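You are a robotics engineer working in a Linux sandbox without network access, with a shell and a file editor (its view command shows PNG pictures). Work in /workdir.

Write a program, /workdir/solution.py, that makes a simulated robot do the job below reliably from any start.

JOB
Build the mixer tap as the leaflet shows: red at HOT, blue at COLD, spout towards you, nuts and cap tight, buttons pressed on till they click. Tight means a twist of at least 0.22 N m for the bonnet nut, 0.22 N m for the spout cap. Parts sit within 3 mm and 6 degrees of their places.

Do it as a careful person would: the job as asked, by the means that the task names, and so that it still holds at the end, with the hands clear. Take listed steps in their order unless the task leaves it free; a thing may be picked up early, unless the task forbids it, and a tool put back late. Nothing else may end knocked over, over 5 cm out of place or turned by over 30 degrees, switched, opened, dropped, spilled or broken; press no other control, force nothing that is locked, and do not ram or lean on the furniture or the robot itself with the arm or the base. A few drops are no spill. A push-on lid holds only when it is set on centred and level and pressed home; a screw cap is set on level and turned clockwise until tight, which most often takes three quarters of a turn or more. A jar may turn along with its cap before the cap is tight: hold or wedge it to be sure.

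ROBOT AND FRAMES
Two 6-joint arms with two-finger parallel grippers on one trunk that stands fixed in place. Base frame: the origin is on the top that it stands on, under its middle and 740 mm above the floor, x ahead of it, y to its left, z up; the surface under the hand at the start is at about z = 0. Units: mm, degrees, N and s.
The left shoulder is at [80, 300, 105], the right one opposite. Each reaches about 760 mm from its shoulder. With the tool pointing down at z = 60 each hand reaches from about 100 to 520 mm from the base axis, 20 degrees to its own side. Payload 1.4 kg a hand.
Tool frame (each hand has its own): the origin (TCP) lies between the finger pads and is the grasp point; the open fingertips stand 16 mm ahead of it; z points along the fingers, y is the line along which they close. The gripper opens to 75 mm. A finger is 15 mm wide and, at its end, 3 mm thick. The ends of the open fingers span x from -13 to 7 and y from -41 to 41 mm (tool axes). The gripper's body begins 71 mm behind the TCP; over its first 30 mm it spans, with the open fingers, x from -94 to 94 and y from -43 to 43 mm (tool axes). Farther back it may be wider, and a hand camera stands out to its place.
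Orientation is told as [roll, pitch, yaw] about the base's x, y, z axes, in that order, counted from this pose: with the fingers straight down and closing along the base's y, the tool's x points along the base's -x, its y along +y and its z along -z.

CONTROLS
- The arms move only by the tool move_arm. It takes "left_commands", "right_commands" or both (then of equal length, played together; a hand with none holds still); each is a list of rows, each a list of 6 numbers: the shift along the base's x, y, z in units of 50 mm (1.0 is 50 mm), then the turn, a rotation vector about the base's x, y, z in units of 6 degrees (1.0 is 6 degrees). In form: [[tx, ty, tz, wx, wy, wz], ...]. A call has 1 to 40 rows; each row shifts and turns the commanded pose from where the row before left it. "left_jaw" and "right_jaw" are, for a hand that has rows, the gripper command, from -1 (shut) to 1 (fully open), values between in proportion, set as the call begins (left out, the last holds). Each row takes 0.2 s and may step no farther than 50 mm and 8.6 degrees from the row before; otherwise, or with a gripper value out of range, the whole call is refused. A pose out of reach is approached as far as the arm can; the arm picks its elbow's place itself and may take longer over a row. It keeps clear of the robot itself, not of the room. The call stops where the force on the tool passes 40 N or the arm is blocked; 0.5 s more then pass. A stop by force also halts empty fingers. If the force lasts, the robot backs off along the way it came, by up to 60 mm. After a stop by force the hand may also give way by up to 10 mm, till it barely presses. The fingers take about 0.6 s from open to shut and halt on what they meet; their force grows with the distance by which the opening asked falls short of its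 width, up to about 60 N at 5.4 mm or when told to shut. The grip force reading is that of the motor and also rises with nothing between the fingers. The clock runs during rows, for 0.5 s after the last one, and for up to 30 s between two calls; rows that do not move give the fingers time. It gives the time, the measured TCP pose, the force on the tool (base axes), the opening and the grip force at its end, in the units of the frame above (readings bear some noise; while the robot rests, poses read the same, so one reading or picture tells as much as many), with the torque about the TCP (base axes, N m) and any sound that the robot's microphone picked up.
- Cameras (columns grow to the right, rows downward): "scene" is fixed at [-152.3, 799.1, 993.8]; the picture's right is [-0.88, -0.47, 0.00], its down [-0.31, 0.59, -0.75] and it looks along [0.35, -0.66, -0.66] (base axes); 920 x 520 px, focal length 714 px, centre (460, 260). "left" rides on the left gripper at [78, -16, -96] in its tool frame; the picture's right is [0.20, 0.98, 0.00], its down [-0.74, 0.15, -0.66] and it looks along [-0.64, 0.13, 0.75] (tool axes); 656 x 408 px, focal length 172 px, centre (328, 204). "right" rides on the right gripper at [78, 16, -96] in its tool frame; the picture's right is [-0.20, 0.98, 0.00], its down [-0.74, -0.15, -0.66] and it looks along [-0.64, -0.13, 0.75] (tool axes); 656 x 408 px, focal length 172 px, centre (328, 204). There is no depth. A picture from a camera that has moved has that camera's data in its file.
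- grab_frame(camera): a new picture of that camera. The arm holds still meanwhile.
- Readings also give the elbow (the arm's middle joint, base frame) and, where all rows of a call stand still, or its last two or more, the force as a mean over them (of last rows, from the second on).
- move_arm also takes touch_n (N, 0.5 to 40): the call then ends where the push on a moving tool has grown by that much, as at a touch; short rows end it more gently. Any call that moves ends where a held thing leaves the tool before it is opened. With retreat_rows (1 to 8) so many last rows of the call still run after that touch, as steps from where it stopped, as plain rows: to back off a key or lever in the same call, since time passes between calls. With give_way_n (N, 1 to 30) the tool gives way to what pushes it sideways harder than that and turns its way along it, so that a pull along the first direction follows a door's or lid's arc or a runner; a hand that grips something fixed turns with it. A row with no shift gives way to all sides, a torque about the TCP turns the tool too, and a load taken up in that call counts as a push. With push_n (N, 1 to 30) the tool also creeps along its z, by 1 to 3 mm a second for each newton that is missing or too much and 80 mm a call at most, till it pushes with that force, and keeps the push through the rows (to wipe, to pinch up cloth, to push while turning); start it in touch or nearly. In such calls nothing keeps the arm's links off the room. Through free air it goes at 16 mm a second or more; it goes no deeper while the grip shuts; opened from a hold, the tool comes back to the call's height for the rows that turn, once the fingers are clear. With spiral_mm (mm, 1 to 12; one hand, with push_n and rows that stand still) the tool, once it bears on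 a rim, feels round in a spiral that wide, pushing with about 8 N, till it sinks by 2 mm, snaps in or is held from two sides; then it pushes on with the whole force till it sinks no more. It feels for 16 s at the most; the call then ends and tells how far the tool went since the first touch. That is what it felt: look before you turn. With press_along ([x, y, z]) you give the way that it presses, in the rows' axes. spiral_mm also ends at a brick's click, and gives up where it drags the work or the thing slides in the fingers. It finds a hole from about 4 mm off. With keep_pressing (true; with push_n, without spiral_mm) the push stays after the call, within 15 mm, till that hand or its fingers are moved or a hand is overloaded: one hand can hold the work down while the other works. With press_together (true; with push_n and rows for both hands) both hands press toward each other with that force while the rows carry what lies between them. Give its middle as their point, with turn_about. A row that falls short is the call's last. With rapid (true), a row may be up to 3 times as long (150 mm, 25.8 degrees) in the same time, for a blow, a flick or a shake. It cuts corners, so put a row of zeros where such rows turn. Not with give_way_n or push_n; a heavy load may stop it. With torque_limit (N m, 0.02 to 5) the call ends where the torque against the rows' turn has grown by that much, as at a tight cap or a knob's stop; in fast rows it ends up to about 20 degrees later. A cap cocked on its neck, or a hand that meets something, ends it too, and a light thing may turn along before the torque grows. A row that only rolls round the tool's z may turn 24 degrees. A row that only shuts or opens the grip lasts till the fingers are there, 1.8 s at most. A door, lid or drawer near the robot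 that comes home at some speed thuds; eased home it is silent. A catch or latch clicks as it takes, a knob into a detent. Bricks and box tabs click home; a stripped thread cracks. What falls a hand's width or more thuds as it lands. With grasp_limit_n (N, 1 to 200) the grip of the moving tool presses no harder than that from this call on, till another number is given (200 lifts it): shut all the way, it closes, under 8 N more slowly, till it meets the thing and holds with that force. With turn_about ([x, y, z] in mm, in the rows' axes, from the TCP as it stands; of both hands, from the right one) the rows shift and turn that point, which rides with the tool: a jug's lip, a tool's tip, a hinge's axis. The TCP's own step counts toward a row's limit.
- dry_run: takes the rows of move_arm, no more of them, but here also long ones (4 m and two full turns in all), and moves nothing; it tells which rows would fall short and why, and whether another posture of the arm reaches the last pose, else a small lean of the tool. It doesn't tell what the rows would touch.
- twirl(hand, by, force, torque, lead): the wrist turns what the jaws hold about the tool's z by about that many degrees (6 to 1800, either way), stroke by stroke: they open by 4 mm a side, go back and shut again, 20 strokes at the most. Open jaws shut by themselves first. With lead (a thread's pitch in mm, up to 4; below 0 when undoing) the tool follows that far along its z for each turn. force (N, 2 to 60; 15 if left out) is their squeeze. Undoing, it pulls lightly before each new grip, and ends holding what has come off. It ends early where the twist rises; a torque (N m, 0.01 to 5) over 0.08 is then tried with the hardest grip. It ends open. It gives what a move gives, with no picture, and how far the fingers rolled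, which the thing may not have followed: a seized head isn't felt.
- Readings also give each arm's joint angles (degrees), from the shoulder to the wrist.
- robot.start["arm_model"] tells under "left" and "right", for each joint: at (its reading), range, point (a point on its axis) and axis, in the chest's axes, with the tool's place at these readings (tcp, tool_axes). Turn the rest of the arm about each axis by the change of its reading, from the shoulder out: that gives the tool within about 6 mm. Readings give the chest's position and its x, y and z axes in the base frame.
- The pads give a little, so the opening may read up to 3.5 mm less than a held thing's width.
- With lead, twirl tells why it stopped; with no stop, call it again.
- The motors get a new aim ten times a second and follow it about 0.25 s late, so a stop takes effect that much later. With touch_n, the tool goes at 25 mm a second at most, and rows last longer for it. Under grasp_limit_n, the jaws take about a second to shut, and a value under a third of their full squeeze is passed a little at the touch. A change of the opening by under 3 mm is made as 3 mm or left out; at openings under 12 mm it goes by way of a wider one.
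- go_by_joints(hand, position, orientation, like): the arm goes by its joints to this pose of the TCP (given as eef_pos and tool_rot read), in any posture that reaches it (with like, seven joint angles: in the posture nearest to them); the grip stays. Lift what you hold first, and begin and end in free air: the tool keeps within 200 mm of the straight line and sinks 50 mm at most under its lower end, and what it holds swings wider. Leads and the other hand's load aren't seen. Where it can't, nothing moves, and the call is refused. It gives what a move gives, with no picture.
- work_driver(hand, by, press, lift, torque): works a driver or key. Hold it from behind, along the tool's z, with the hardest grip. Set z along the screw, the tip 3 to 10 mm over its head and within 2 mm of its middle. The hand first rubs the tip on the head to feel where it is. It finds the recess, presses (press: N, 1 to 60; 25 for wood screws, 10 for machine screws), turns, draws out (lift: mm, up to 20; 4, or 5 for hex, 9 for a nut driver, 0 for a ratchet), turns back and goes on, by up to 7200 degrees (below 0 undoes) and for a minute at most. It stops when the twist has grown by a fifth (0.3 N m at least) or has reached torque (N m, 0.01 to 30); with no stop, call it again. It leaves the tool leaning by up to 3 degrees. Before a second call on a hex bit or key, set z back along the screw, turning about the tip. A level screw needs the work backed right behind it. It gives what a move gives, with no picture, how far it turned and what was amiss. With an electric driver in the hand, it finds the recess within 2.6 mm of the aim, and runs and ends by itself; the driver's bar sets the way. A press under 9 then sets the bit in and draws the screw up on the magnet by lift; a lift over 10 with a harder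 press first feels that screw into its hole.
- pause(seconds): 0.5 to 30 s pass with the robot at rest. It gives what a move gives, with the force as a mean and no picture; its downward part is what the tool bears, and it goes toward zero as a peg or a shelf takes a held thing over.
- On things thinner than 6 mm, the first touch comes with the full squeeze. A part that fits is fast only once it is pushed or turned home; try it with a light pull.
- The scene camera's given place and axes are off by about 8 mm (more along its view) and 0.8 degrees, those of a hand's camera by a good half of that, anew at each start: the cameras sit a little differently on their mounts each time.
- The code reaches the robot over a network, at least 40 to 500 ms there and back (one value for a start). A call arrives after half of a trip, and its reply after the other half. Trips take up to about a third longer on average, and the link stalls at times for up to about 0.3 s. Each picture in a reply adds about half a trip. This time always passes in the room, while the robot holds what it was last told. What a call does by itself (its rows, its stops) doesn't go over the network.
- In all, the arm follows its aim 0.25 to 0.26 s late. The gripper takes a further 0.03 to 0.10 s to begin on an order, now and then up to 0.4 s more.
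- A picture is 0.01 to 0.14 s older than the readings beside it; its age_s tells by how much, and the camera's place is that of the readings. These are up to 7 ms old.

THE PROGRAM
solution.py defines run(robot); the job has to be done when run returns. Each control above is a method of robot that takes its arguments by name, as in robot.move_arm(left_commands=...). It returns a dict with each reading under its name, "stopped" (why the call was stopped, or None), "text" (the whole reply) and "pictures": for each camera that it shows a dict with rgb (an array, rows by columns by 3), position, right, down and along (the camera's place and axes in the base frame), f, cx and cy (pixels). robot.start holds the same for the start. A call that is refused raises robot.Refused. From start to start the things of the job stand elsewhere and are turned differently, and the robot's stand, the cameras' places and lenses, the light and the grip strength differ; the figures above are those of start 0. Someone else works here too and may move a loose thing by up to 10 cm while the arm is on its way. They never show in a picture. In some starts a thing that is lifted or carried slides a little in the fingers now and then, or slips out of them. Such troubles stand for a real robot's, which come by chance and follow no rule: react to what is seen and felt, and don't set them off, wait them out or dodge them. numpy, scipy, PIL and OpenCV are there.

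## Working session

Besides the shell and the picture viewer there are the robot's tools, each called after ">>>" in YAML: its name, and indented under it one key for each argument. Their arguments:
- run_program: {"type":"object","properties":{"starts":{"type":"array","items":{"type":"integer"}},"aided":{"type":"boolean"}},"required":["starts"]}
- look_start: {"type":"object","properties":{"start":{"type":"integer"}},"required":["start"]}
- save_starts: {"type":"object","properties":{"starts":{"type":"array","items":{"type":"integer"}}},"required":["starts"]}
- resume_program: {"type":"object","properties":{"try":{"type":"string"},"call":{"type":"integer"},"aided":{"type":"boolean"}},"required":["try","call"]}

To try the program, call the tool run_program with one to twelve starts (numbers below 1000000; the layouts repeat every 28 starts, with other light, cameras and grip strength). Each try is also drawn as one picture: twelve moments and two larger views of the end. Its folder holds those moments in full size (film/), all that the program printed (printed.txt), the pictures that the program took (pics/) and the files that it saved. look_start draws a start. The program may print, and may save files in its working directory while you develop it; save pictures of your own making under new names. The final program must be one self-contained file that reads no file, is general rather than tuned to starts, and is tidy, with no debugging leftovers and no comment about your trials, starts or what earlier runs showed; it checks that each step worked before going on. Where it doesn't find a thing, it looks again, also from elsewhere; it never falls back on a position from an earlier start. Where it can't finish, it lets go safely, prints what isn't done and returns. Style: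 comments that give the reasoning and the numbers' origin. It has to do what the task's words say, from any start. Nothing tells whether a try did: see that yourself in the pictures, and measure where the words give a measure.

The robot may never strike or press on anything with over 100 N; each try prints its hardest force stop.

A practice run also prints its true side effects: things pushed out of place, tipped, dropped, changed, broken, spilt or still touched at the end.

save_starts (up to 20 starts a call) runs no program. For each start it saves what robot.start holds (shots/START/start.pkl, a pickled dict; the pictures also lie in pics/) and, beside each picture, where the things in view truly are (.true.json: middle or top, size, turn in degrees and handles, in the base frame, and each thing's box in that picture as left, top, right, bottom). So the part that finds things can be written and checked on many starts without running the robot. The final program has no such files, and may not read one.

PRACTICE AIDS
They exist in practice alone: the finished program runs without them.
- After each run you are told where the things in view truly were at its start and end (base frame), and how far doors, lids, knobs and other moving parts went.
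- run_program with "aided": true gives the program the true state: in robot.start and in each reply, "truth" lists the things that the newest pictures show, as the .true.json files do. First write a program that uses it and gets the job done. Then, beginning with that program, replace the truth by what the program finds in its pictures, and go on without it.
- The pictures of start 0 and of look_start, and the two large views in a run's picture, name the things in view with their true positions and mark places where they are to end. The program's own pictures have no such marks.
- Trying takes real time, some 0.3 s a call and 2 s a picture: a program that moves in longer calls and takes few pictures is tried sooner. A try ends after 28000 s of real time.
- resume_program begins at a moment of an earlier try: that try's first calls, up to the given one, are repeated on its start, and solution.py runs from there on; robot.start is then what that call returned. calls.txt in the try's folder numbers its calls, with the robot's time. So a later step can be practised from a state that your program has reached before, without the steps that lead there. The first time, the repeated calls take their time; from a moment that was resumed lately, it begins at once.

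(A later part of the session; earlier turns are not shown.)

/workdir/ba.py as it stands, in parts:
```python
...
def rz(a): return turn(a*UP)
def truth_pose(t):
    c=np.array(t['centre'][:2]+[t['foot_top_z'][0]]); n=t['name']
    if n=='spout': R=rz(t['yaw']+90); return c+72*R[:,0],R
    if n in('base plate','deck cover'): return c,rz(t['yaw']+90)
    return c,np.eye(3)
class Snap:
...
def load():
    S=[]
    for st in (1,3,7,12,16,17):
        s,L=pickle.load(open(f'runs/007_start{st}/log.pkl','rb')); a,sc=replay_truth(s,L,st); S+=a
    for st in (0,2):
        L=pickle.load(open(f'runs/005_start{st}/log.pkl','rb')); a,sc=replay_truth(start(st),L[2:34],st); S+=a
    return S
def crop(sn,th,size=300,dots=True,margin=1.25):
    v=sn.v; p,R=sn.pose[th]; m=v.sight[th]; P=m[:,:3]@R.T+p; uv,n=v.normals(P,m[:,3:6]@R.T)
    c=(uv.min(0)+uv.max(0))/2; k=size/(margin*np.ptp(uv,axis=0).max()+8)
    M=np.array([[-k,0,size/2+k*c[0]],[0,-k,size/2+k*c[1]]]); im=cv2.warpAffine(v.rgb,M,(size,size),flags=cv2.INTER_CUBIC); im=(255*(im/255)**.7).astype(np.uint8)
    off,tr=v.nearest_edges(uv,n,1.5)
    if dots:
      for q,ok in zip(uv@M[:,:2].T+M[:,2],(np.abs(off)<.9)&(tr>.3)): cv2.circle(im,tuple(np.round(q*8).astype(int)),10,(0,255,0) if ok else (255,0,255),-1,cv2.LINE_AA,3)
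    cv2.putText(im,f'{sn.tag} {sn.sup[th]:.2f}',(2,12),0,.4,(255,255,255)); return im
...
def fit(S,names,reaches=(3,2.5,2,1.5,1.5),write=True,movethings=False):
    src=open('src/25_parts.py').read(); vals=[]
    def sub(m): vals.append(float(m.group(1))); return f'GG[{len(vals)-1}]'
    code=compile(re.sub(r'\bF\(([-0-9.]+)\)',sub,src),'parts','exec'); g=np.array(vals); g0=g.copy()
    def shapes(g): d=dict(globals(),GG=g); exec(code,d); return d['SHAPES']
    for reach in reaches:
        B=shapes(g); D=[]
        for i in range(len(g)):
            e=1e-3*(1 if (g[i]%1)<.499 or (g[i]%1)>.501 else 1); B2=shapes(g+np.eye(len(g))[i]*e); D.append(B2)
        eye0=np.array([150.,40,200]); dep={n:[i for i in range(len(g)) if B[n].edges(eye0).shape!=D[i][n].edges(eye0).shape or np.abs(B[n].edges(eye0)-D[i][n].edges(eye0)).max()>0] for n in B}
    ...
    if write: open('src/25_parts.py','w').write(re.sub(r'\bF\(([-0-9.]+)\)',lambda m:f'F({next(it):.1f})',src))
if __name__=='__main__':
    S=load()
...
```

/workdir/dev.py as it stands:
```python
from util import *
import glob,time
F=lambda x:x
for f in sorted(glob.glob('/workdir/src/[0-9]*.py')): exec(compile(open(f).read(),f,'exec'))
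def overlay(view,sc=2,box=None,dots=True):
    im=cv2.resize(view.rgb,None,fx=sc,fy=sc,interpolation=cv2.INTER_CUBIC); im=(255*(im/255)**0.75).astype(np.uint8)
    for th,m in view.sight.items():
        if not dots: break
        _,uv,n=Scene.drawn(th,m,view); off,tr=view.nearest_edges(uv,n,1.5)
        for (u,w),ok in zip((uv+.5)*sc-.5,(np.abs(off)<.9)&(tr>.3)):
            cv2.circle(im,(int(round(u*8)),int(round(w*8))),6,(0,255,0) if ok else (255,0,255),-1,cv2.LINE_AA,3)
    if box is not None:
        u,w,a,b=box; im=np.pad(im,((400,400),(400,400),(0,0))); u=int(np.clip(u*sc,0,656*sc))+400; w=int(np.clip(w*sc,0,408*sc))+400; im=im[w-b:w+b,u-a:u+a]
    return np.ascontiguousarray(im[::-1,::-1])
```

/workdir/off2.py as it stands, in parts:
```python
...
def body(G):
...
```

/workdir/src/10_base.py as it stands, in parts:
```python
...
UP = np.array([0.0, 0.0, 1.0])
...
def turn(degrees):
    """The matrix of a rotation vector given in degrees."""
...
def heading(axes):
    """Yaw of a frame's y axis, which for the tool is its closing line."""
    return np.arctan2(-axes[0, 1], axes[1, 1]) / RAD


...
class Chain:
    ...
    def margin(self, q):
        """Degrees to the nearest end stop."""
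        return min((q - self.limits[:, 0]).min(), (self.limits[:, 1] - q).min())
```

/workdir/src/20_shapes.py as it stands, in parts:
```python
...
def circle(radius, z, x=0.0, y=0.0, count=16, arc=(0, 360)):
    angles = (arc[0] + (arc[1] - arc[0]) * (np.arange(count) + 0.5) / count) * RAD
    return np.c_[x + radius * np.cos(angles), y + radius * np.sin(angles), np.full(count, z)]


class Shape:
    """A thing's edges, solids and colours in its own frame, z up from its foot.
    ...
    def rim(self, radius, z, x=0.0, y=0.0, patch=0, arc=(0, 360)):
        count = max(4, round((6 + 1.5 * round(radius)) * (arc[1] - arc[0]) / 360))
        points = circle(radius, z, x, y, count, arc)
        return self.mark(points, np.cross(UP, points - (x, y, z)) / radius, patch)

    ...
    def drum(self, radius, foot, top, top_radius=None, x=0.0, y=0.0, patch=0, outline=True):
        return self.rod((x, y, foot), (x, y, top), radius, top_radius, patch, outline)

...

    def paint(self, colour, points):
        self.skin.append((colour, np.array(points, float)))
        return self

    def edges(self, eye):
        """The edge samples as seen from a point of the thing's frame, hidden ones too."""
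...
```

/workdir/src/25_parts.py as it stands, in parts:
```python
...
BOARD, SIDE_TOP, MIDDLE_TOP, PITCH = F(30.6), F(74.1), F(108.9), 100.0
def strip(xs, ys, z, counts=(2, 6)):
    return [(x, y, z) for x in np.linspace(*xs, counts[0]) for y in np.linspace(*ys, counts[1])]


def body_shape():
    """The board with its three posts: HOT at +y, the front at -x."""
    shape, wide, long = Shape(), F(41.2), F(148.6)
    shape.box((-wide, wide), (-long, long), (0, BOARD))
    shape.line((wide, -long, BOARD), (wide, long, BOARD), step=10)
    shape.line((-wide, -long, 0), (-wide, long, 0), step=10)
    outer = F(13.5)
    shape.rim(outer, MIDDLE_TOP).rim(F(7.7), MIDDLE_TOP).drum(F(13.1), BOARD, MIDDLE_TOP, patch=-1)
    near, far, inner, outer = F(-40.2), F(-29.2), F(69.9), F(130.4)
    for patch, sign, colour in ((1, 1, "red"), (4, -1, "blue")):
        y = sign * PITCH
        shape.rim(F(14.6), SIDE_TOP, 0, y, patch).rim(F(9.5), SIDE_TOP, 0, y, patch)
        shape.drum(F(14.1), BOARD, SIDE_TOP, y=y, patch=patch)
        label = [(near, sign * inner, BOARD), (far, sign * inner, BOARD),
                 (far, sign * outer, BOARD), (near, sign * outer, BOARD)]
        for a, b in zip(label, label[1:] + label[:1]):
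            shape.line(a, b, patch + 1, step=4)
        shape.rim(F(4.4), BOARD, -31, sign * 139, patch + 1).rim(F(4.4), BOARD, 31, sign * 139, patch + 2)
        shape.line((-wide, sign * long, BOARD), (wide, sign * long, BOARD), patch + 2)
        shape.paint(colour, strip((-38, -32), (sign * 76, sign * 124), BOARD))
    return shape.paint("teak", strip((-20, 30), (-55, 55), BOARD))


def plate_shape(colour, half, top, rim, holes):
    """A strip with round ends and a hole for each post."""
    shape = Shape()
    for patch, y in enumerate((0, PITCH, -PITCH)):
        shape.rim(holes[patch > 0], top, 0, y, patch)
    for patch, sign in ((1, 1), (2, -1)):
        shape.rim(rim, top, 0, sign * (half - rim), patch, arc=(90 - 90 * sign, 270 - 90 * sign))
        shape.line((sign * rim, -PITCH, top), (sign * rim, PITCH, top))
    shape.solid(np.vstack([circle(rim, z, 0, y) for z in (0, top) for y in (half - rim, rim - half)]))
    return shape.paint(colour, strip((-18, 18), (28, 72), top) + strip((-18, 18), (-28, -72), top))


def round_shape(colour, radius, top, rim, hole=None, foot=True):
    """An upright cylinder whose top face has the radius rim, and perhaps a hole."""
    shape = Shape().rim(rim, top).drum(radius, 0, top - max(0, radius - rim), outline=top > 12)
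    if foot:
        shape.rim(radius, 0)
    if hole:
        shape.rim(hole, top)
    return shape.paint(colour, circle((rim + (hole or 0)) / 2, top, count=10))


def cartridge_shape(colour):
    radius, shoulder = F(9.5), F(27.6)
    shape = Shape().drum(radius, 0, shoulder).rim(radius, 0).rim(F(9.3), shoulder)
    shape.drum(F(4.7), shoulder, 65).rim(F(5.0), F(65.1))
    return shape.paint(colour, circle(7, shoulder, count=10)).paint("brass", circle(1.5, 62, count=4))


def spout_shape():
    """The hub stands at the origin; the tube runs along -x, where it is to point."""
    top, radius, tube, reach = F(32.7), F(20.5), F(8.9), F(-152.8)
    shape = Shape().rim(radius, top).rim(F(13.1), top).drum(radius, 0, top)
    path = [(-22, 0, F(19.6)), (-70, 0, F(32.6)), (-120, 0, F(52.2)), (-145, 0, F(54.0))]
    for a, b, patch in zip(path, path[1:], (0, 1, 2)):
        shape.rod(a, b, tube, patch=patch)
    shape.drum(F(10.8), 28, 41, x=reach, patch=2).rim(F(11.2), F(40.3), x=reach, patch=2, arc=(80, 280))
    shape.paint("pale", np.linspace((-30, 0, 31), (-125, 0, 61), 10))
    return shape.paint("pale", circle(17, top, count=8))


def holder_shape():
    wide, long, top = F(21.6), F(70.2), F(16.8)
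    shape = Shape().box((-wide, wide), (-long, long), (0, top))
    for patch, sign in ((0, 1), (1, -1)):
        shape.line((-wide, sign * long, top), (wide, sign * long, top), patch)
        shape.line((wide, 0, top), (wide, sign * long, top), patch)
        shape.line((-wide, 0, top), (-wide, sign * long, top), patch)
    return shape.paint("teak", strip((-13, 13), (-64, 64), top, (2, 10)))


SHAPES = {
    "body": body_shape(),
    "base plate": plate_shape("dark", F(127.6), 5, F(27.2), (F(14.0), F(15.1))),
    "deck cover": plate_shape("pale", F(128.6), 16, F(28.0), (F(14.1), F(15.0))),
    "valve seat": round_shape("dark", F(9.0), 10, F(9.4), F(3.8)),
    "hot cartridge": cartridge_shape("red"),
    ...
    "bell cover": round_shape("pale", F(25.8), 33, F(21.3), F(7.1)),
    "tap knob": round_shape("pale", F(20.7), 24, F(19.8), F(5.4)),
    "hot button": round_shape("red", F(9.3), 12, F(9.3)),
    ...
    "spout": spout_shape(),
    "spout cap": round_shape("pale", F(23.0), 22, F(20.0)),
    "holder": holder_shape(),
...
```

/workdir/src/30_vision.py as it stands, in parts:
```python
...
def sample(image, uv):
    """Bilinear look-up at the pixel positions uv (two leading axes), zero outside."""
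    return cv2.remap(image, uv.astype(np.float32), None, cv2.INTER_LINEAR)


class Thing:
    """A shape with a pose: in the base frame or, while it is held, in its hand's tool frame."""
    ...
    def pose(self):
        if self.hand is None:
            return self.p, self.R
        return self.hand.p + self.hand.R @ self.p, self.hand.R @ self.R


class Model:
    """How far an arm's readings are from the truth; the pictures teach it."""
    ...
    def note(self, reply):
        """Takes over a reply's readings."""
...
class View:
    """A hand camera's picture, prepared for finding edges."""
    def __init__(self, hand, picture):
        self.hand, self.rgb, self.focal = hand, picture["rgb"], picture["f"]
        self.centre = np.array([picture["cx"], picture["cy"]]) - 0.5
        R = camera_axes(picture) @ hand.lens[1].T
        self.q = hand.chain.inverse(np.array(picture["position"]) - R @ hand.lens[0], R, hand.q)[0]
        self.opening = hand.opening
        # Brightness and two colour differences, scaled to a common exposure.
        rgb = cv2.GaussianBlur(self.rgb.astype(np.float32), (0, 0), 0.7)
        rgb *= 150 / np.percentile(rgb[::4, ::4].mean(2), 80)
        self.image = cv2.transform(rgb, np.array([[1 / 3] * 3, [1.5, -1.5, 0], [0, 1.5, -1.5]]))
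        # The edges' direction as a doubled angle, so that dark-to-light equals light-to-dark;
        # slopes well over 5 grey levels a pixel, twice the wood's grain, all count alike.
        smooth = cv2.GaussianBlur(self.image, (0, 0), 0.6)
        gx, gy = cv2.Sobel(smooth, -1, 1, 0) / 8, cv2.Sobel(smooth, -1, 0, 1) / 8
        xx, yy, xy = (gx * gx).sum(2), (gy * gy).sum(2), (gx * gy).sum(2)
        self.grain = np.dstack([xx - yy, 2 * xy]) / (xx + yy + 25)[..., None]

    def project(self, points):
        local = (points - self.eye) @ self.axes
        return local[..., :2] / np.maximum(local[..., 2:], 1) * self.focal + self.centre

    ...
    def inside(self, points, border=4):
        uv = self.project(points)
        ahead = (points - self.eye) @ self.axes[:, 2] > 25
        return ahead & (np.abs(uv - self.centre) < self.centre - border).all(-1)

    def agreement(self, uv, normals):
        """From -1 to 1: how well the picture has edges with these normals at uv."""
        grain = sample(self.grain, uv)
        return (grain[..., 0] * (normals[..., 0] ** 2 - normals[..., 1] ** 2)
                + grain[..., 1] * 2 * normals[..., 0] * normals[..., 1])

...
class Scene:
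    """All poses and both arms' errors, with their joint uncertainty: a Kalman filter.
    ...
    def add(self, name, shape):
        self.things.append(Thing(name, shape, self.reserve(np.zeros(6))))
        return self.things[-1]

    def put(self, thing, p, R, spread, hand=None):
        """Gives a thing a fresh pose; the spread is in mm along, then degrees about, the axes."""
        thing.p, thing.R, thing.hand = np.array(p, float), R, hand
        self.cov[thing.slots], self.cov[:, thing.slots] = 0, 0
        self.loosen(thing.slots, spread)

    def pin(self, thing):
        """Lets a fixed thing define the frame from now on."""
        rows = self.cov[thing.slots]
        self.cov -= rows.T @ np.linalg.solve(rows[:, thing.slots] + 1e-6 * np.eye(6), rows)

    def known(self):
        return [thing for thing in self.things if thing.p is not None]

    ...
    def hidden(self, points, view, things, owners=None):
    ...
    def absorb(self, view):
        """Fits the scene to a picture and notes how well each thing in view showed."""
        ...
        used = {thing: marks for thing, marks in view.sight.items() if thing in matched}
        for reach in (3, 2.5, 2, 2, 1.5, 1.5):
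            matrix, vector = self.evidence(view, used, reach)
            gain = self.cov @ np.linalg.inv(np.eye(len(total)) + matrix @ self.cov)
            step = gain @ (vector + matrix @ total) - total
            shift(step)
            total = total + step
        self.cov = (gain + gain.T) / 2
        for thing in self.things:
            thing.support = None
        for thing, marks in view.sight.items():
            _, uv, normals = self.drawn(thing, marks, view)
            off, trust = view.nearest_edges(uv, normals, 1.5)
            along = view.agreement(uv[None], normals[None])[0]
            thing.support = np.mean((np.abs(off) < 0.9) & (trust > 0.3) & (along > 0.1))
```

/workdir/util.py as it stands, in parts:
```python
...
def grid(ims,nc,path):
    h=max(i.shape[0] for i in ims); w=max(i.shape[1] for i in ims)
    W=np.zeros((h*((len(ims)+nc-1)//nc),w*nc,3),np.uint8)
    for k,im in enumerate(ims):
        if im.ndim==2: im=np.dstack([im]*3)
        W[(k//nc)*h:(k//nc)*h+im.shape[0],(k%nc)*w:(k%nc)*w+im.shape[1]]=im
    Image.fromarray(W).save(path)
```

View /workdir/v/a.png

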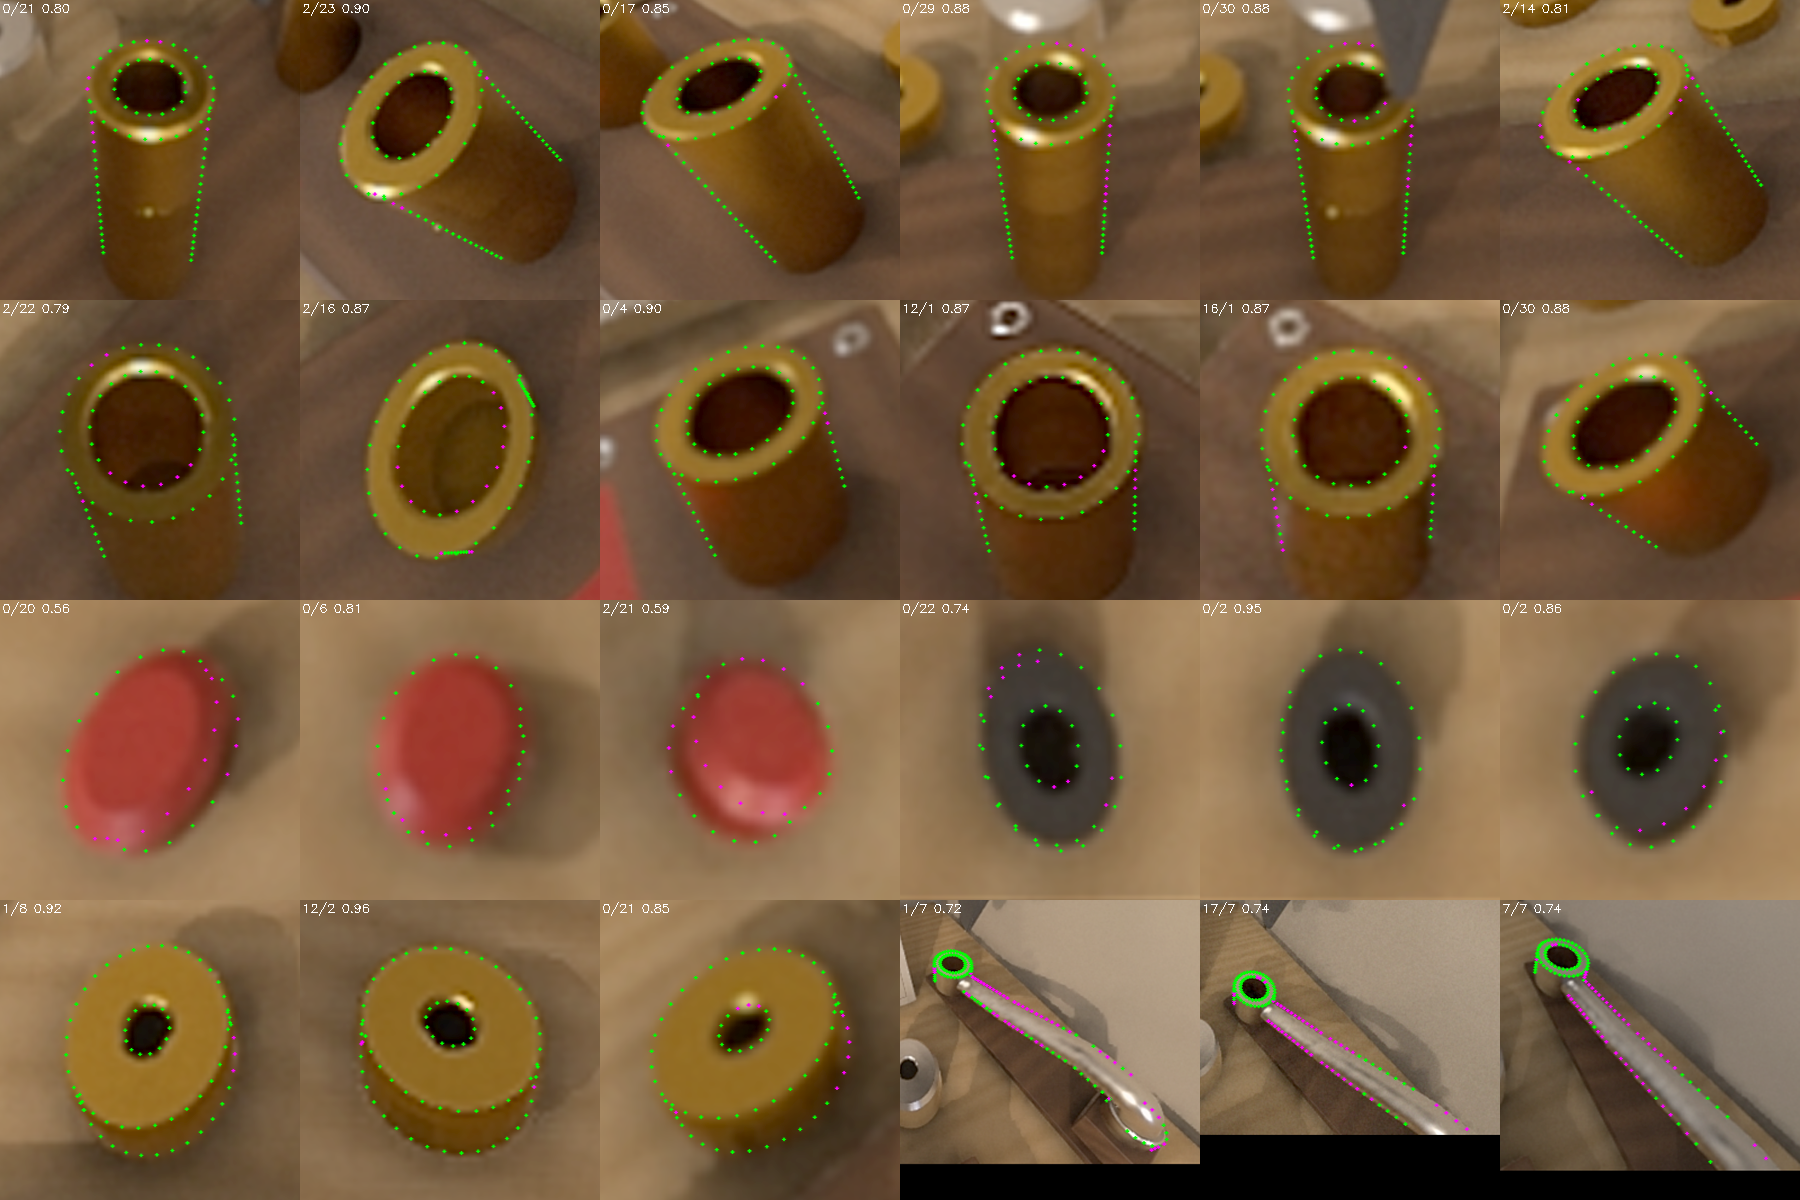

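```bash
cd /workdir && export OMP_NUM_THREADS=1 OPENBLAS_NUM_THREADS=1 && python3 - <<'E'
import re
s=open('src/25_parts.py').read()
s=s.replace('def spout_shape','''def button_shape(colour):
    """A chamfered head on a peg."""
    radius, low, high = F(9.9), F(6.0), F(9.0)
    shape = Shape().rim(radius, high, patch=0).rim(radius, low).rim(F(7.5), 12)
    shape.drum(radius, low, high, outline=False).drum(radius, high, 12, 7.5, outline=False)
    return shape.drum(5, 0, low, outline=False).paint(colour, circle(5, 12, count=10))


def spout_shape''')
s=re.sub(r'round_shape\("(red|blue)".*\),',r'button_shape("\1"),',s)
open('src/25_parts.py','w').write(s)
E
cat > t3.py <<'E'
from ba import *
S=load(); fit(S,['hot button','cold button','spout'],(3,2.5,2,1.5,1.5))
acc={}; X,Y=np.meshgrid(np.arange(130,480,7.),np.arange(-450,240,7.)); T=np.stack([X,Y,0*X],-1).reshape(-1,3); last=None
for sn in S:
    v=sn.v; rgb=cv2.GaussianBlur(v.rgb.astype(np.float32),(0,0),.7)+4; ok=v.inside(T)
    c=np.log(sample(rgb,v.project(T[ok])[None])[0]); f=lambda c:np.c_[c.mean(1),c[:,0]-c[:,1],c[:,2]-c[:,1]]
    w=f(c); 
    # mode
    d=w[::5]; sc=np.exp(-(((d[:,None]-d[None])/[.25,.04,.07])**2).sum(2)).sum(1); m=d[sc.argmax()]; wood=np.median(w[(np.abs(w-m)<[.4,.08,.15]).all(1)],0)
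    if sn.tag.split('/')[1] in('0','4','8','10') and int(sn.tag.split('/')[0]) in(1,3,7,0): print(sn.tag,wood)
    acc.setdefault('wood',[]).append((w-wood)[(np.abs(w-wood)<[1,.15,.25]).all(1)])
    for th,(p,R) in sn.pose.items():
        if sn.sup[th]<.6 or len(v.sight[th])<.5*len(th.shape.marks): continue
        for col,P in th.shape.skin:
            P=P@R.T+p; P=P[v.inside(P)]
            if len(P): acc.setdefault(th.name+' '+col,[]).append(np.median(f(np.log(sample(rgb,v.project(P)[None])[0]))-wood,0)[None])
for k,a in sorted(acc.items()): a=np.vstack(a); print(k.ljust(22),len(a),*np.percentile(a,[5,50,95],axis=0).T)
E
python3 t3.py
```

```text
{'body': 0.69, 'base plate': 0.73, 'deck cover': 0.68, 'bell cover': 0.6, 'tap knob': 0.59, 'valve seat': 0.76, 'bearing ring': 0.77, 'spout': 0.57, 'bonnet nut': 0.84, 'hot button': 0.71, 'cold button': 0.65, 'hot cartridge': 0.62, 'cold cartridge': 0.6, 'diverter': 0.8, 'holder': 0.78}
hot button 9.9>9.89 6.0>8.57 9.0>8.60 7.5>7.22
cold button 9.9>9.89 6.0>8.57 9.0>8.60 7.5>7.22
spout 32.7>32.56 20.5>20.50 8.9>8.89 -152.8>-152.60 13.1>13.11 19.6>17.70 32.6>32.09 52.2>51.63 54.0>54.00 10.8>10.94 11.2>11.32 40.3>39.88
1/0 [ 4.54  0.31 -0.47]
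1/4 [ 4.67  0.3  -0.46]
1/8 [ 4.45  0.31 -0.47]
1/10 [ 4.61  0.31 -0.48]
3/0 [ 4.5   0.31 -0.45]
3/4 [ 4.54  0.31 -0.45]
3/8 [ 4.54  0.31 -0.45]
3/10 [ 4.43  0.28 -0.43]
7/0 [ 4.14  0.25 -0.4 ]
7/4 [ 4.32  0.25 -0.38]
7/8 [ 4.08  0.25 -0.4 ]
7/10 [ 4.33  0.31 -0.46]
0/0 [ 4.46  0.29 -0.47]
0/4 [ 4.51  0.28 -0.45]
0/8 [ 4.57  0.29 -0.46]
0/10 [ 4.43  0.29 -0.47]
base plate dark        84 [-1.01 -0.89 -0.78] [-0.17 -0.16 -0.13] [0.26 0.31 0.32]
bearing ring dark      100 [-0.59 -0.46 -0.33] [-0.2  -0.18 -0.12] [0.25 0.32 0.35]
bell cover pale        164 [0.06 0.34 0.63] [-0.18 -0.15 -0.12] [0.22 0.28 0.32]
body blue              96 [-0.56 -0.44 -0.34] [-0.75 -0.67 -0.43] [0.88 0.98 1.01]
body red               99 [-0.66 -0.49 -0.34] [0.76 1.   1.09] [0.14 0.21 0.24]
body teak              109 [-0.72 -0.64 -0.5 ] [0.1  0.13 0.15] [-0.01  0.03  0.08]
bonnet nut brass       176 [-0.47 -0.28 -0.06] [0.07 0.1  0.12] [-0.96 -0.82 -0.53]
cold button blue       4 [-0.44 -0.37 -0.31] [-0.68 -0.61 -0.6 ] [0.95 0.95 0.97]
cold cartridge blue    46 [-0.72 -0.57 -0.41] [-0.58 -0.29 -0.15] [0.58 0.76 0.96]
cold cartridge brass   43 [-1.   -0.75 -0.13] [0.07 0.17 0.22] [-1.4  -1.02 -0.58]
deck cover pale        91 [-0.34  0.2   0.52] [-0.18 -0.16 -0.13] [0.24 0.28 0.31]
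diverter brass         36 [-0.15  0.05  0.19] [-0.01  0.02  0.04] [-1.1  -0.68 -0.37]
holder teak            38 [-0.86 -0.72 -0.53] [0.03 0.09 0.13] [0.02 0.11 0.15]
hot button red         59 [-0.63 -0.53 -0.44] [0.85 0.98 1.04] [0.09 0.19 0.22]
hot cartridge brass    29 [-0.95 -0.71 -0.23] [0.08 0.19 0.25] [-1.41 -1.14 -0.72]
hot cartridge red      31 [-1.12 -0.81 -0.55] [0.3  0.66 0.9 ] [-0.32 -0.03  0.1 ]
spout pale             146 [-0.45  0.06  0.45] [-0.17 -0.12 -0.06] [0.14 0.25 0.33]
tap knob pale          149 [0.48 0.63 0.75] [-0.17 -0.17 -0.15] [0.26 0.28 0.3 ]
valve seat dark        122 [-1.02 -0.87 -0.34] [-0.18 -0.15 -0.06] [0.17 0.3  0.33]
wood                   291491 [-0.84 -0.14  0.23] [-0.09  0.    0.13] [-0.06  0.01  0.2 ]
```

```bash
cd /workdir && export OMP_NUM_THREADS=1 OPENBLAS_NUM_THREADS=1 && python3 - <<'E'
import re
s=open('src/25_parts.py').read()
a=s.index('    radius, low, high = F'); b=s.index('def spout_shape')
s=s[:a]+'''    radius, brim = F(9.9), F(8.6)
    shape = Shape().rim(radius, brim).rim(F(7.2), 12).drum(5, 0, 7, outline=False)
    shape.solid(np.vstack([circle(radius, 7), circle(radius, brim), circle(7.2, 12)]))
    return shape.paint(colour, circle(5, 12, count=10)).paint(colour, circle(15, 12), -1)


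'''+s[b:]
s=s.replace('''    return shape.paint(colour, circle((rim + (hole or 0)) / 2, top, count=10))''','''    shape.paint(colour, circle(1, top, count=3), -0.3 if hole else 0.3)
    shape.paint(colour, circle(1.3 * radius + 3, top), -1)
    return shape.paint(colour, circle((rim + (hole or 0)) / 2, top, count=10))''')
s=s.replace('''    return shape.paint(colour, strip((-18, 18), (28, 72), top) + strip((-18, 18), (-28, -72), top))''','''    shape.paint(colour, [(0, y, top) for y in (0, PITCH, -PITCH)], -0.3)
    shape.paint(colour, strip((-35, 35), (-110, 110), top) + [(0, 138, top), (0, -138, top)], -0.7)
    return shape.paint(colour, strip((-21, 21), (-110, 110), top, (2, 12)))''')
s=s.replace('''circle(7, shoulder, count=10)).paint("brass", circle(1.5, 62, count=4))''','''circle(7, shoulder, count=10), 1.3).paint("brass", circle(2, 65), 0.3)''')
s=s.replace('''    shape.paint("pale", np.linspace((-30, 0, 31), (-125, 0, 61), 10))
    return shape.paint("pale", circle(17, top, count=8))''','''    shape.paint("pale", [(-50, 0, 33), (-95, 0, 48), (-125, 0, 60), (-140, 0, 60)], 0.4)
    shape.paint("teak", strip((-120, -35), (-20, 20), -2, (6, 2)), 0.4)  # its cradle
    shape.paint("pale", circle(4, top, count=4), -0.5)
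    return shape.paint("pale", circle(17, top, count=8), 0.5)''')
s=s.replace('''    return shape.paint("teak", strip((-13, 13), (-64, 64), top, (2, 10)))''','''    shape.paint("teak", strip((-29, 29), (-64, 64), top) + strip((-12, 12), (-78, 78), top, (5, 2)), -1)
    return shape.paint("teak", strip((-16, 16), (-64, 64), top, (2, 10)))''')
s=s.replace('BOARD))\n    return shape.paint("teak", strip((-20, 30), (-55, 55), BOARD))','BOARD), 0.45)\n    return shape.paint("teak", strip((-20, 30), (-55, 55), BOARD), 0.1)')
s=s.replace('round_shape("pale", F(20.7)','round_shape("white", F(20.7)')
open('src/25_parts.py','w').write(s)
s=open('src/20_shapes.py').read()
s=s.replace('''    def paint(self, colour, points):
        self.skin.append((colour, np.array(points, float)))''','''    def paint(self, colour, points, weight=1.0):
        """These points have that colour; with a weight below zero, they have not."""
        self.skin += [(colour, np.array(point, float), weight / len(points)) for point in points]''')
open('src/20_shapes.py','w').write(s)
E
cat > src/35_find.py <<'E'


# ---------------------------------------------------------------------------- finding

# The part of the table that the arms reach, as a grid of cells.
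CELL, CORNER = 2.0, np.array([40.0, -580.0])
XS, YS = np.arange(CORNER[0], 720, CELL), np.arange(CORNER[1], 440, CELL)
GRID = np.stack(np.meshgrid(XS, YS, indexing="ij"), -1)

# Middle and half width of each colour, as logarithms of brightness, red/green and blue/green,
# all counted from those of the table's wood: that takes out the light and the camera's cast.
COLOURS = {
    "wood": ((-0.2, 0, 0), (0.8, 0.08, 0.15)),
    "teak": ((-0.7, 0.12, 0.07), (0.3, 0.09, 0.15)),
    "dark": ((-0.8, -0.16, 0.3), (0.55, 0.12, 0.17)),
    "pale": ((0.3, -0.16, 0.28), (0.65, 0.1, 0.14)),
    "white": ((0.6, -0.16, 0.28), (0.4, 0.1, 0.14)),
    "brass": ((-0.3, 0.1, -0.95), (0.9, 0.25, 0.65)),
    "red": ((-0.6, 0.9, 0.1), (0.8, 0.55, 0.45)),
    "blue": ((-0.5, -0.55, 0.9), (0.8, 0.5, 0.45)),
}


def at_height(xy, z):
    return np.concatenate([xy, np.full(xy.shape[:-1] + (1,), z)], -1)


class Search:
    """Looks for things in several pictures at once: first by colour, then by their edges."""

    def __init__(self, scene, views):
        self.scene, self.views, self.layers, self.maps = scene, views, {}, {}
        for view in views:
            if view.tint is None:
                view.tint = self.tint(view)

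    @staticmethod
    def tint(view):
        """A picture's colours, counted from the commonest warm colour on the table."""
        logs = np.log(cv2.GaussianBlur(view.rgb.astype(np.float32), (0, 0), 0.7) + 4)
        tint = cv2.transform(logs, np.array([[1 / 3] * 3, [1, -1, 0], [0, -1, 1]]))
        spots = at_height(GRID[40:230:5, 60:-90:5].reshape(-1, 2), 0)
        uv = view.project(spots[view.inside(spots)])[None]
        seen = sample(tint, uv)[0][sample(view.clear, uv)[0] > 0.5] if uv.size else np.zeros((0, 3))
        seen = seen[seen[:, 2] < -0.28]
        if len(seen) < 30:
            return np.full_like(tint, 9)
        some = seen[::len(seen) // 200 + 1]
        crowd = np.exp(-(((some[:, None] - some) / (0.25, 0.04, 0.07)) ** 2).sum(2)).sum(1)
        alike = (np.abs(seen - some[crowd.argmax()]) < (0.4, 0.08, 0.15)).all(1)
        return tint - np.median(seen[alike], 0)

    def looks(self, colour, z):
        """For each picture: how much each cell at height z has the colour, and how well it is seen."""
        points = at_height(GRID, z).astype(np.float32)
        middle, width = np.array(COLOURS[colour], np.float32)
        for view in self.views:
            if (view, colour) not in self.maps:
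                distance = (((view.tint - middle) / width) ** 2).sum(2)
                self.maps[view, colour] = np.dstack([1 / (1 + distance ** 3), view.clear])
            local = (points - view.eye.astype(np.float32)) @ view.axes.astype(np.float32)
            depth = np.maximum(local[..., 2:], 1)
            found = sample(self.maps[view, colour], local[..., :2] / depth * view.focal + view.centre)
            yield found[..., 0], found[..., 1] * (250 ** 2 / (local * local).sum(2)) ** 1.5

    def layer(self, colour, z):
        """The same as a mean over the pictures, the nearer ones counting for more."""
        key = colour, round(z / 2) * 2
        if key not in self.layers:
            looks = list(self.looks(*key))
            self.layers[key] = sum(a * b for a, b in looks) / (sum(b for _, b in looks) + 0.02)
        return self.layers[key]

    def by_colour(self, shape, z, attitudes, area, count=8):
        """The likeliest poses of a shape with its origin at height z: (score, p, R)."""
        best, which = np.zeros(GRID.shape[:2], np.float32), np.zeros(GRID.shape[:2], int)
        for number, R in enumerate(attitudes):
            score = np.zeros_like(best)
            for colour, point, weight in shape.skin:
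                x, y, up = R @ point
                move = np.array([[1, 0, -round(y / CELL)], [0, 1, -round(x / CELL)]], np.float32)
                score += weight * cv2.warpAffine(self.layer(colour, z + up), move, best.shape[::-1],
                                                 flags=cv2.INTER_NEAREST)
            which[score > best] = number
            best = np.maximum(best, score)
        best = cv2.GaussianBlur(best, (0, 0), 0.7) * area
        peaks = np.argwhere((best == cv2.dilate(best, np.ones((11, 11)))) & (best > 0.08))
        peaks = sorted(map(tuple, peaks), key=lambda cell: -best[cell])[:count]
        return [(best[cell], np.r_[GRID[cell], z], attitudes[which[cell]]) for cell in peaks]

    def by_edges(self, shape, p, R, turns):
        """The pose near by at which the shape's edges are met best: (score, p, R)."""
        guess = Thing("guess", shape, None)
        guess.p, guess.R = p, R
        others = [t for t in self.scene.known() if t.hand is None] + [guess]
        sights = []
        for view in sorted(self.views, key=lambda view: np.linalg.norm(view.eye - p))[:7]:
            marks = shape.edges((view.eye - p) @ R)
            points = marks[:, :3] @ R.T + p
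            shown = ~self.scene.hidden(points, view, others)
            shown &= sample(view.clear, view.project(points)[None])[0] > 0.9
            if shown.sum() > 0.25 * len(marks):
                normals = view.normals(points[shown], marks[shown, 3:6] @ R.T)[1]
                weight = shown.mean() * (250 / np.linalg.norm(view.eye - p)) ** 2
                sights.append((view, points[shown] - p, normals, weight))
        best = (0.0, p, 0.0)
        for step, count in ((1.5, 4), (0.5, 2)) if sights else ():
            steps = np.arange(-count, count + 1) * step
            places = best[1] + at_height(np.stack(np.meshgrid(steps, steps), -1).reshape(-1, 2), 0)
            for angle in best[2] + (steps / 2 if turns else np.zeros(1)):
                score = sum(weight * view.agreement(view.project(
                    places[:, None] + offsets @ turn(angle * UP).T), normals).mean(1)
                    for view, offsets, normals, weight in sights)
                score = score / (sum(sight[3] for sight in sights) + 0.1)
                if score.max() > best[0]:
                    best = (score.max(), places[score.argmax()], angle)
        return best[0], best[1], turn(best[2] * UP) @ R

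    def candidates(self, shape, z, attitudes, area):
        """Poses that both colour and edges speak for, the best first: (colour, edges, p, R)."""
        found = [(colour, *self.by_edges(shape, p, R, len(attitudes) > 1))
                 for colour, p, R in self.by_colour(shape, z, attitudes, area)]
        return sorted(found, key=lambda guess: -guess[0] ** 0.5 * guess[1])
E
python3 - <<'E'
s=open('/workdir/src/30_vision.py').read()
s=s.replace('''        self.opening = hand.opening
''','''        self.opening, self.tint = hand.opening, None
''')
s=s.replace('''    def agreement(self''','''    def mask(self, things):
        """Notes which pixels are clear of these things, with a margin."""
        covered = np.zeros(self.rgb.shape[:2], np.uint8)
        for thing in things:
            p, R = thing.pose()
            for solid in thing.shape.solids:
                uv = np.clip(self.project(solid.corners @ R.T + p), -5000, 5000)
                cv2.fillConvexPoly(covered, cv2.convexHull(uv.round().astype(np.int32)), 1)
        self.clear = 1 - cv2.dilate(covered, np.ones((7, 7))).astype(np.float32)

    def agreement(self''')
s=s.replace('''        for thing in self.things:
            thing.support = None
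''','''        view.mask([thing for thing in self.known() if thing.hand is hand])
        for thing in self.things:
            thing.support = None
''')
open('/workdir/src/30_vision.py','w').write(s)
E
cat > t4.py <<'E'
from ba import *
ORDER=[('base plate',14,1,range(0,180,4)),('deck cover',0,1,range(0,180,4)),('spout',8,1,range(0,360,4)),('holder',0,1,range(0,180,6)),('bell cover',0,2,[0]),('tap knob',0,2,[0]),('spout cap',0,1,[0]),('bonnet nut',0,2,[0]),('bearing ring',0,2,[0]),('hot cartridge',6,1,[0]),('cold cartridge',6,1,[0]),('diverter',6,1,[0]),('hot button',0,1,[0]),('cold button',0,1,[0]),('valve seat',0,2,[0])]
def go(st):
    s,L=pickle.load(open(f'runs/007_start{st}/log.pkl','rb')); t0=time.time()
    sc=Scene(); H={h:Model(sc,s,h) for h in('right','left')}; body=sc.add('body',SHAPES['body']); V=[]; area=np.ones(GRID.shape[:2])
    for i,l in enumerate(L):
        h=H[l['cam']]; h.note(l['r']); v=View(h,l['pic']); sc.absorb(v); V.append(v)
        if body.p is None:
            c=Search(sc,[v]).by_colour(body.shape,0,[rz(a) for a in range(-30,31,3)],area); print([round(a[0],2) for a in c],c[0][1],round(heading(c[0][2])))
            sc.put(body,*c[0][1:],(25,25,0,0,0,6)); sc.absorb(v)
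    sc.pin(body); print(st,body.p,heading(body.R))
    for v in V: sc.absorb(v)
    T={(t['name'],tuple(t['centre'])):t for l in L for t in l['truth']}; se=Search(sc,V); off=body.p-[323,-190,0]; out=[]
    for n,z,k,yaws in ORDER:
        c=se.candidates(SHAPES[n],z,[rz(a) for a in yaws],area)
        tr=[truth_pose(t)[0] for t in T.values() if t['name']==n]
        out.append(n[:4]+n[-3:]+' '+' '.join(f'{a[0]:.2f}/{a[1]:.2f}'+(f'({min(np.linalg.norm((a[2]-body.p)@body.R+[323,-190,0]-t) for t in tr):.1f})' if tr and i<k else '') for i,a in enumerate(c[:k+1])))
        for a in c[:k]:
            sc.put(sc.add(n,SHAPES[n]),a[2],a[3],(1.5,1.5,0,0,0,1)); area=area*(np.linalg.norm(GRID-a[2][:2],axis=2)>(0 if n=='holder' else 20))
    print(' | '.join(out),round(time.time()-t0,1))
    return sc,V,se
if __name__=='__main__':
  ims=[]; S=[]
  for st in (1,3,7,12,16,17):
    sc,V,se=go(st); l=list(se.looks('wood',0)); m=np.max([a*(b>.03) for a,b in l],0); n=sum((b>.03)*1 for a,b in l)
    ims.append((np.dstack([m,se.layer('wood',0),n==0])*255).astype(np.uint8)[::-1,::-1])
    for i,v in enumerate(V): sc.absorb(v); S.append(Snap(v,f'{st}/{i}'))
  fit(S,['spout cap'],(4,3,3,2,2))
  grid([np.hstack([crop(*a,size=170) for a in best(S,'spout cap',9,2)[i:i+3]]) for i in (0,3,6)][:3]+ims,3,'v/a.png')
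E
python3 t4.py
```

```text
[0.9, 0.22, 0.21, 0.2, 0.19, 0.1, 0.1, 0.09] [ 330. -192.    0.] 0
1 [ 322.33 -189.14    0.  ] -0.3733951081485393
baseate 0.92/0.64(0.9) 0.60/0.33 | deckver 0.97/0.81(0.4) 0.55/0.41 | spouout 0.97/0.74(0.3) 0.73/0.24 | holdder 0.65/0.49 0.46/0.43 | bellver 0.92/0.56(1.2) 0.94/0.55(0.9) 0.62/0.32 | tap nob 0.88/0.65(1.2) 0.77/0.59(3.0) 0.27/0.31 | spoucap 1.24/0.39 0.94/0.31 | bonnnut 0.82/0.79(0.8) 0.78/0.75(1.1) 0.15/0.19 | bearing 0.87/0.71(0.8) 0.75/0.74(0.3) 0.21/0.21 | hot dge 0.95/0.50(1.7) 0.44/0.35 | colddge 0.97/0.48(1.1) 0.41/0.29 | diveter 0.94/0.80(0.8) 0.41/0.12 | hot ton 0.84/0.75(2.2) 0.41/0.00 | coldton 0.87/0.75(0.3) 0.09/0.29 | valveat 0.69/0.76(0.3) 0.65/0.76(0.5) 0.25/0.34 6.7
[0.92, 0.23, 0.2, 0.19, 0.13, 0.13, 0.12, 0.09] [ 326. -194.    0.] 0
3 [ 321.12 -188.09    0.  ] 0.5479668854170511
baseate 0.87/0.53(1.1) 0.49/0.29 | deckver 0.96/0.76(0.1) 0.54/0.42 | spouout 0.92/0.78(0.5) 0.65/0.15 | holdder 0.67/0.43 0.59/0.32 | bellver 0.95/0.66(0.9) 0.98/0.61(0.9) 0.57/0.27 | tap nob 0.85/0.58(1.2) 0.66/0.53(4.8) 0.35/0.41 | spoucap 1.26/0.45 0.87/0.24 | bonnnut 0.75/0.81(0.3) 0.73/0.72(0.6) 0.16/0.14 | bearing 0.81/0.77(0.6) 0.78/0.76(0.5) 0.34/0.26 | hot dge 0.99/0.54(1.3) 1.07/0.22 | colddge 0.89/0.38(0.4) 0.99/0.13 | diveter 0.94/0.74(1.4) 0.40/0.17 | hot ton 0.83/0.75(0.9) 0.42/0.00 | coldton 0.86/0.74 0.15/0.22 | valveat 0.69/0.78(1.0) 0.71/0.76(0.5) 0.38/0.14 6.9
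[0.9, 0.18, 0.18, 0.16, 0.16, 0.14, 0.14, 0.14] [ 326. -190.    0.] 0
7 [ 318.92 -188.35    0.  ] 0.3980339019422986
baseate 0.86/0.57(0.8) 0.57/0.26 | deckver 0.96/0.76(0.5) 0.54/0.34 | spouout 0.99/0.72(0.7) 0.69/0.22 | holdder 0.64/0.39 0.55/0.30 | bellver 0.91/0.54(0.7) 0.72/0.53(1.3) 0.61/0.30 | tap nob 0.88/0.68(1.4) 0.84/0.63(1.4) 0.39/0.36 | spoucap 1.27/0.40 0.87/0.21 | bonnnut 0.76/0.78(86.3) 0.77/0.69(0.1) 0.16/0.17 | bearing 0.76/0.73(1.2) 0.61/0.75(1.0) 0.26/0.30 | hot dge 1.03/0.49(1.1) 1.08/0.23 | colddge 0.94/0.43(1.3) 0.92/0.20 | diveter 0.99/0.76(0.9) 0.45/0.13 | hot ton 0.81/0.77(1.3) 0.15/0.47 | coldton 0.83/0.76 0.10/0.12 | valveat 0.57/0.73(0.2) 0.59/0.71(0.4) 0.24/0.39 6.7
[0.91, 0.54, 0.14, 0.14, 0.12, 0.11, 0.1, 0.1] [ 330. -184.    0.] -3
12 [ 312.33 -190.34    0.  ] -0.07501145236730783
baseate 0.93/0.69(1.2) 0.52/0.37 | deckver 0.97/0.83(0.7) 0.52/0.38 | spouout 0.91/0.69(1.3) 0.65/0.22 | holdder 0.67/0.51 0.59/0.37 | bellver 0.96/0.63(0.6) 0.92/0.59(0.6) 0.70/0.36 | tap nob 0.96/0.66(1.1) 0.70/0.59(3.8) 0.34/0.32 | spoucap 1.26/0.39 0.88/0.29 | bonnnut 0.82/0.80(0.6) 0.84/0.75(1.1) 0.15/0.17 | bearing 0.88/0.77(0.8) 0.81/0.76(0.5) 0.29/0.33 | hot dge 0.76/0.51(0.8) 1.08/0.23 | colddge 1.02/0.55(1.5) 0.97/0.17 | diveter 1.01/0.77(1.3) 0.42/0.13 | hot ton 0.84/0.76(1.3) 0.43/0.00 | coldton 0.86/0.74 0.10/0.48 | valveat 0.65/0.77(0.4) 0.61/0.77(0.8) 0.22/0.37 6.8
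[0.91, 0.14, 0.13, 0.12, 0.12, 0.11, 0.11, 0.1] [ 328. -182.    0.] 0
16 [ 316.37 -193.84    0.  ] -0.668627663272134
baseate 0.84/0.55(1.6) 0.49/0.29 | deckver 0.95/0.74(0.4) 0.55/0.46 | spouout 0.97/0.72(1.1) 0.71/0.23 | holdder 0.72/0.42 0.64/0.31 | bellver 0.94/0.61(1.1) 0.97/0.59(1.0) 0.59/0.26 | tap nob 0.93/0.54(0.7) 0.69/0.52(4.3) 0.35/0.35 | spoucap 1.26/0.40 0.94/0.24 | bonnnut 0.69/0.71(0.9) 0.70/0.67(1.0) 0.18/0.23 | bearing 0.86/0.72(0.4) 0.63/0.75(1.1) 0.31/0.26 | hot dge 0.83/0.56(0.5) 1.06/0.20 | colddge 0.83/0.35(0.8) 0.56/0.18 | diveter 1.02/0.74(2.1) 0.47/0.06 | hot ton 0.84/0.78(2.4) 0.36/0.00 | coldton 0.86/0.75 0.15/0.38 | valveat 0.67/0.76(0.4) 0.65/0.75(0.3) 0.25/0.39 6.6
[0.85, 0.2, 0.2, 0.19, 0.19, 0.19, 0.18, 0.16] [ 324. -188.    0.] -3
17 [ 322.11 -189.55    0.  ] 0.07964133545904363
baseate 0.92/0.61(1.2) 0.52/0.28 | deckver 0.97/0.84(0.5) 0.56/0.38 | spouout 0.98/0.73(0.5) 0.74/0.24 | holdder 0.69/0.52 0.62/0.40 | bellver 0.96/0.52(0.7) 0.69/0.54(0.8) 0.71/0.33 | tap nob 0.89/0.63(1.4) 0.72/0.56(3.4) 0.33/0.49 | spoucap 1.26/0.48 1.00/0.29 | bonnnut 0.82/0.74(0.8) 0.75/0.75(94.5) 0.21/0.29 | bearing 0.72/0.74(0.3) 0.69/0.75(0.7) 0.20/0.33 | hot dge 0.85/0.51(1.1) 0.27/0.30 | colddge 0.96/0.48(0.6) 0.98/0.17 | diveter 0.93/0.75(1.1) 0.44/0.12 | hot ton 0.81/0.74(2.1) 0.45/0.00 | coldton 0.88/0.76 0.12/0.51 | valveat 0.66/0.76(0.3) 0.64/0.75(0.5) 0.22/0.47 6.7
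{'body': 0.66, 'base plate': 0.74, 'deck cover': 0.7, 'spout': 0.6, 'bell cover': 0.63, 'tap knob': 0.6, 'spout cap': 0.24, 'bonnet nut': 0.86, 'bearing ring': 0.79, 'hot button': 0.67, 'cold button': 0.62, 'valve seat': 0.77, 'holder': 0.78, 'hot cartridge': 0.64, 'cold cartridge': 0.62, 'diverter': 0.83}
spout cap 23.0>22.40 20.0>19.49
```

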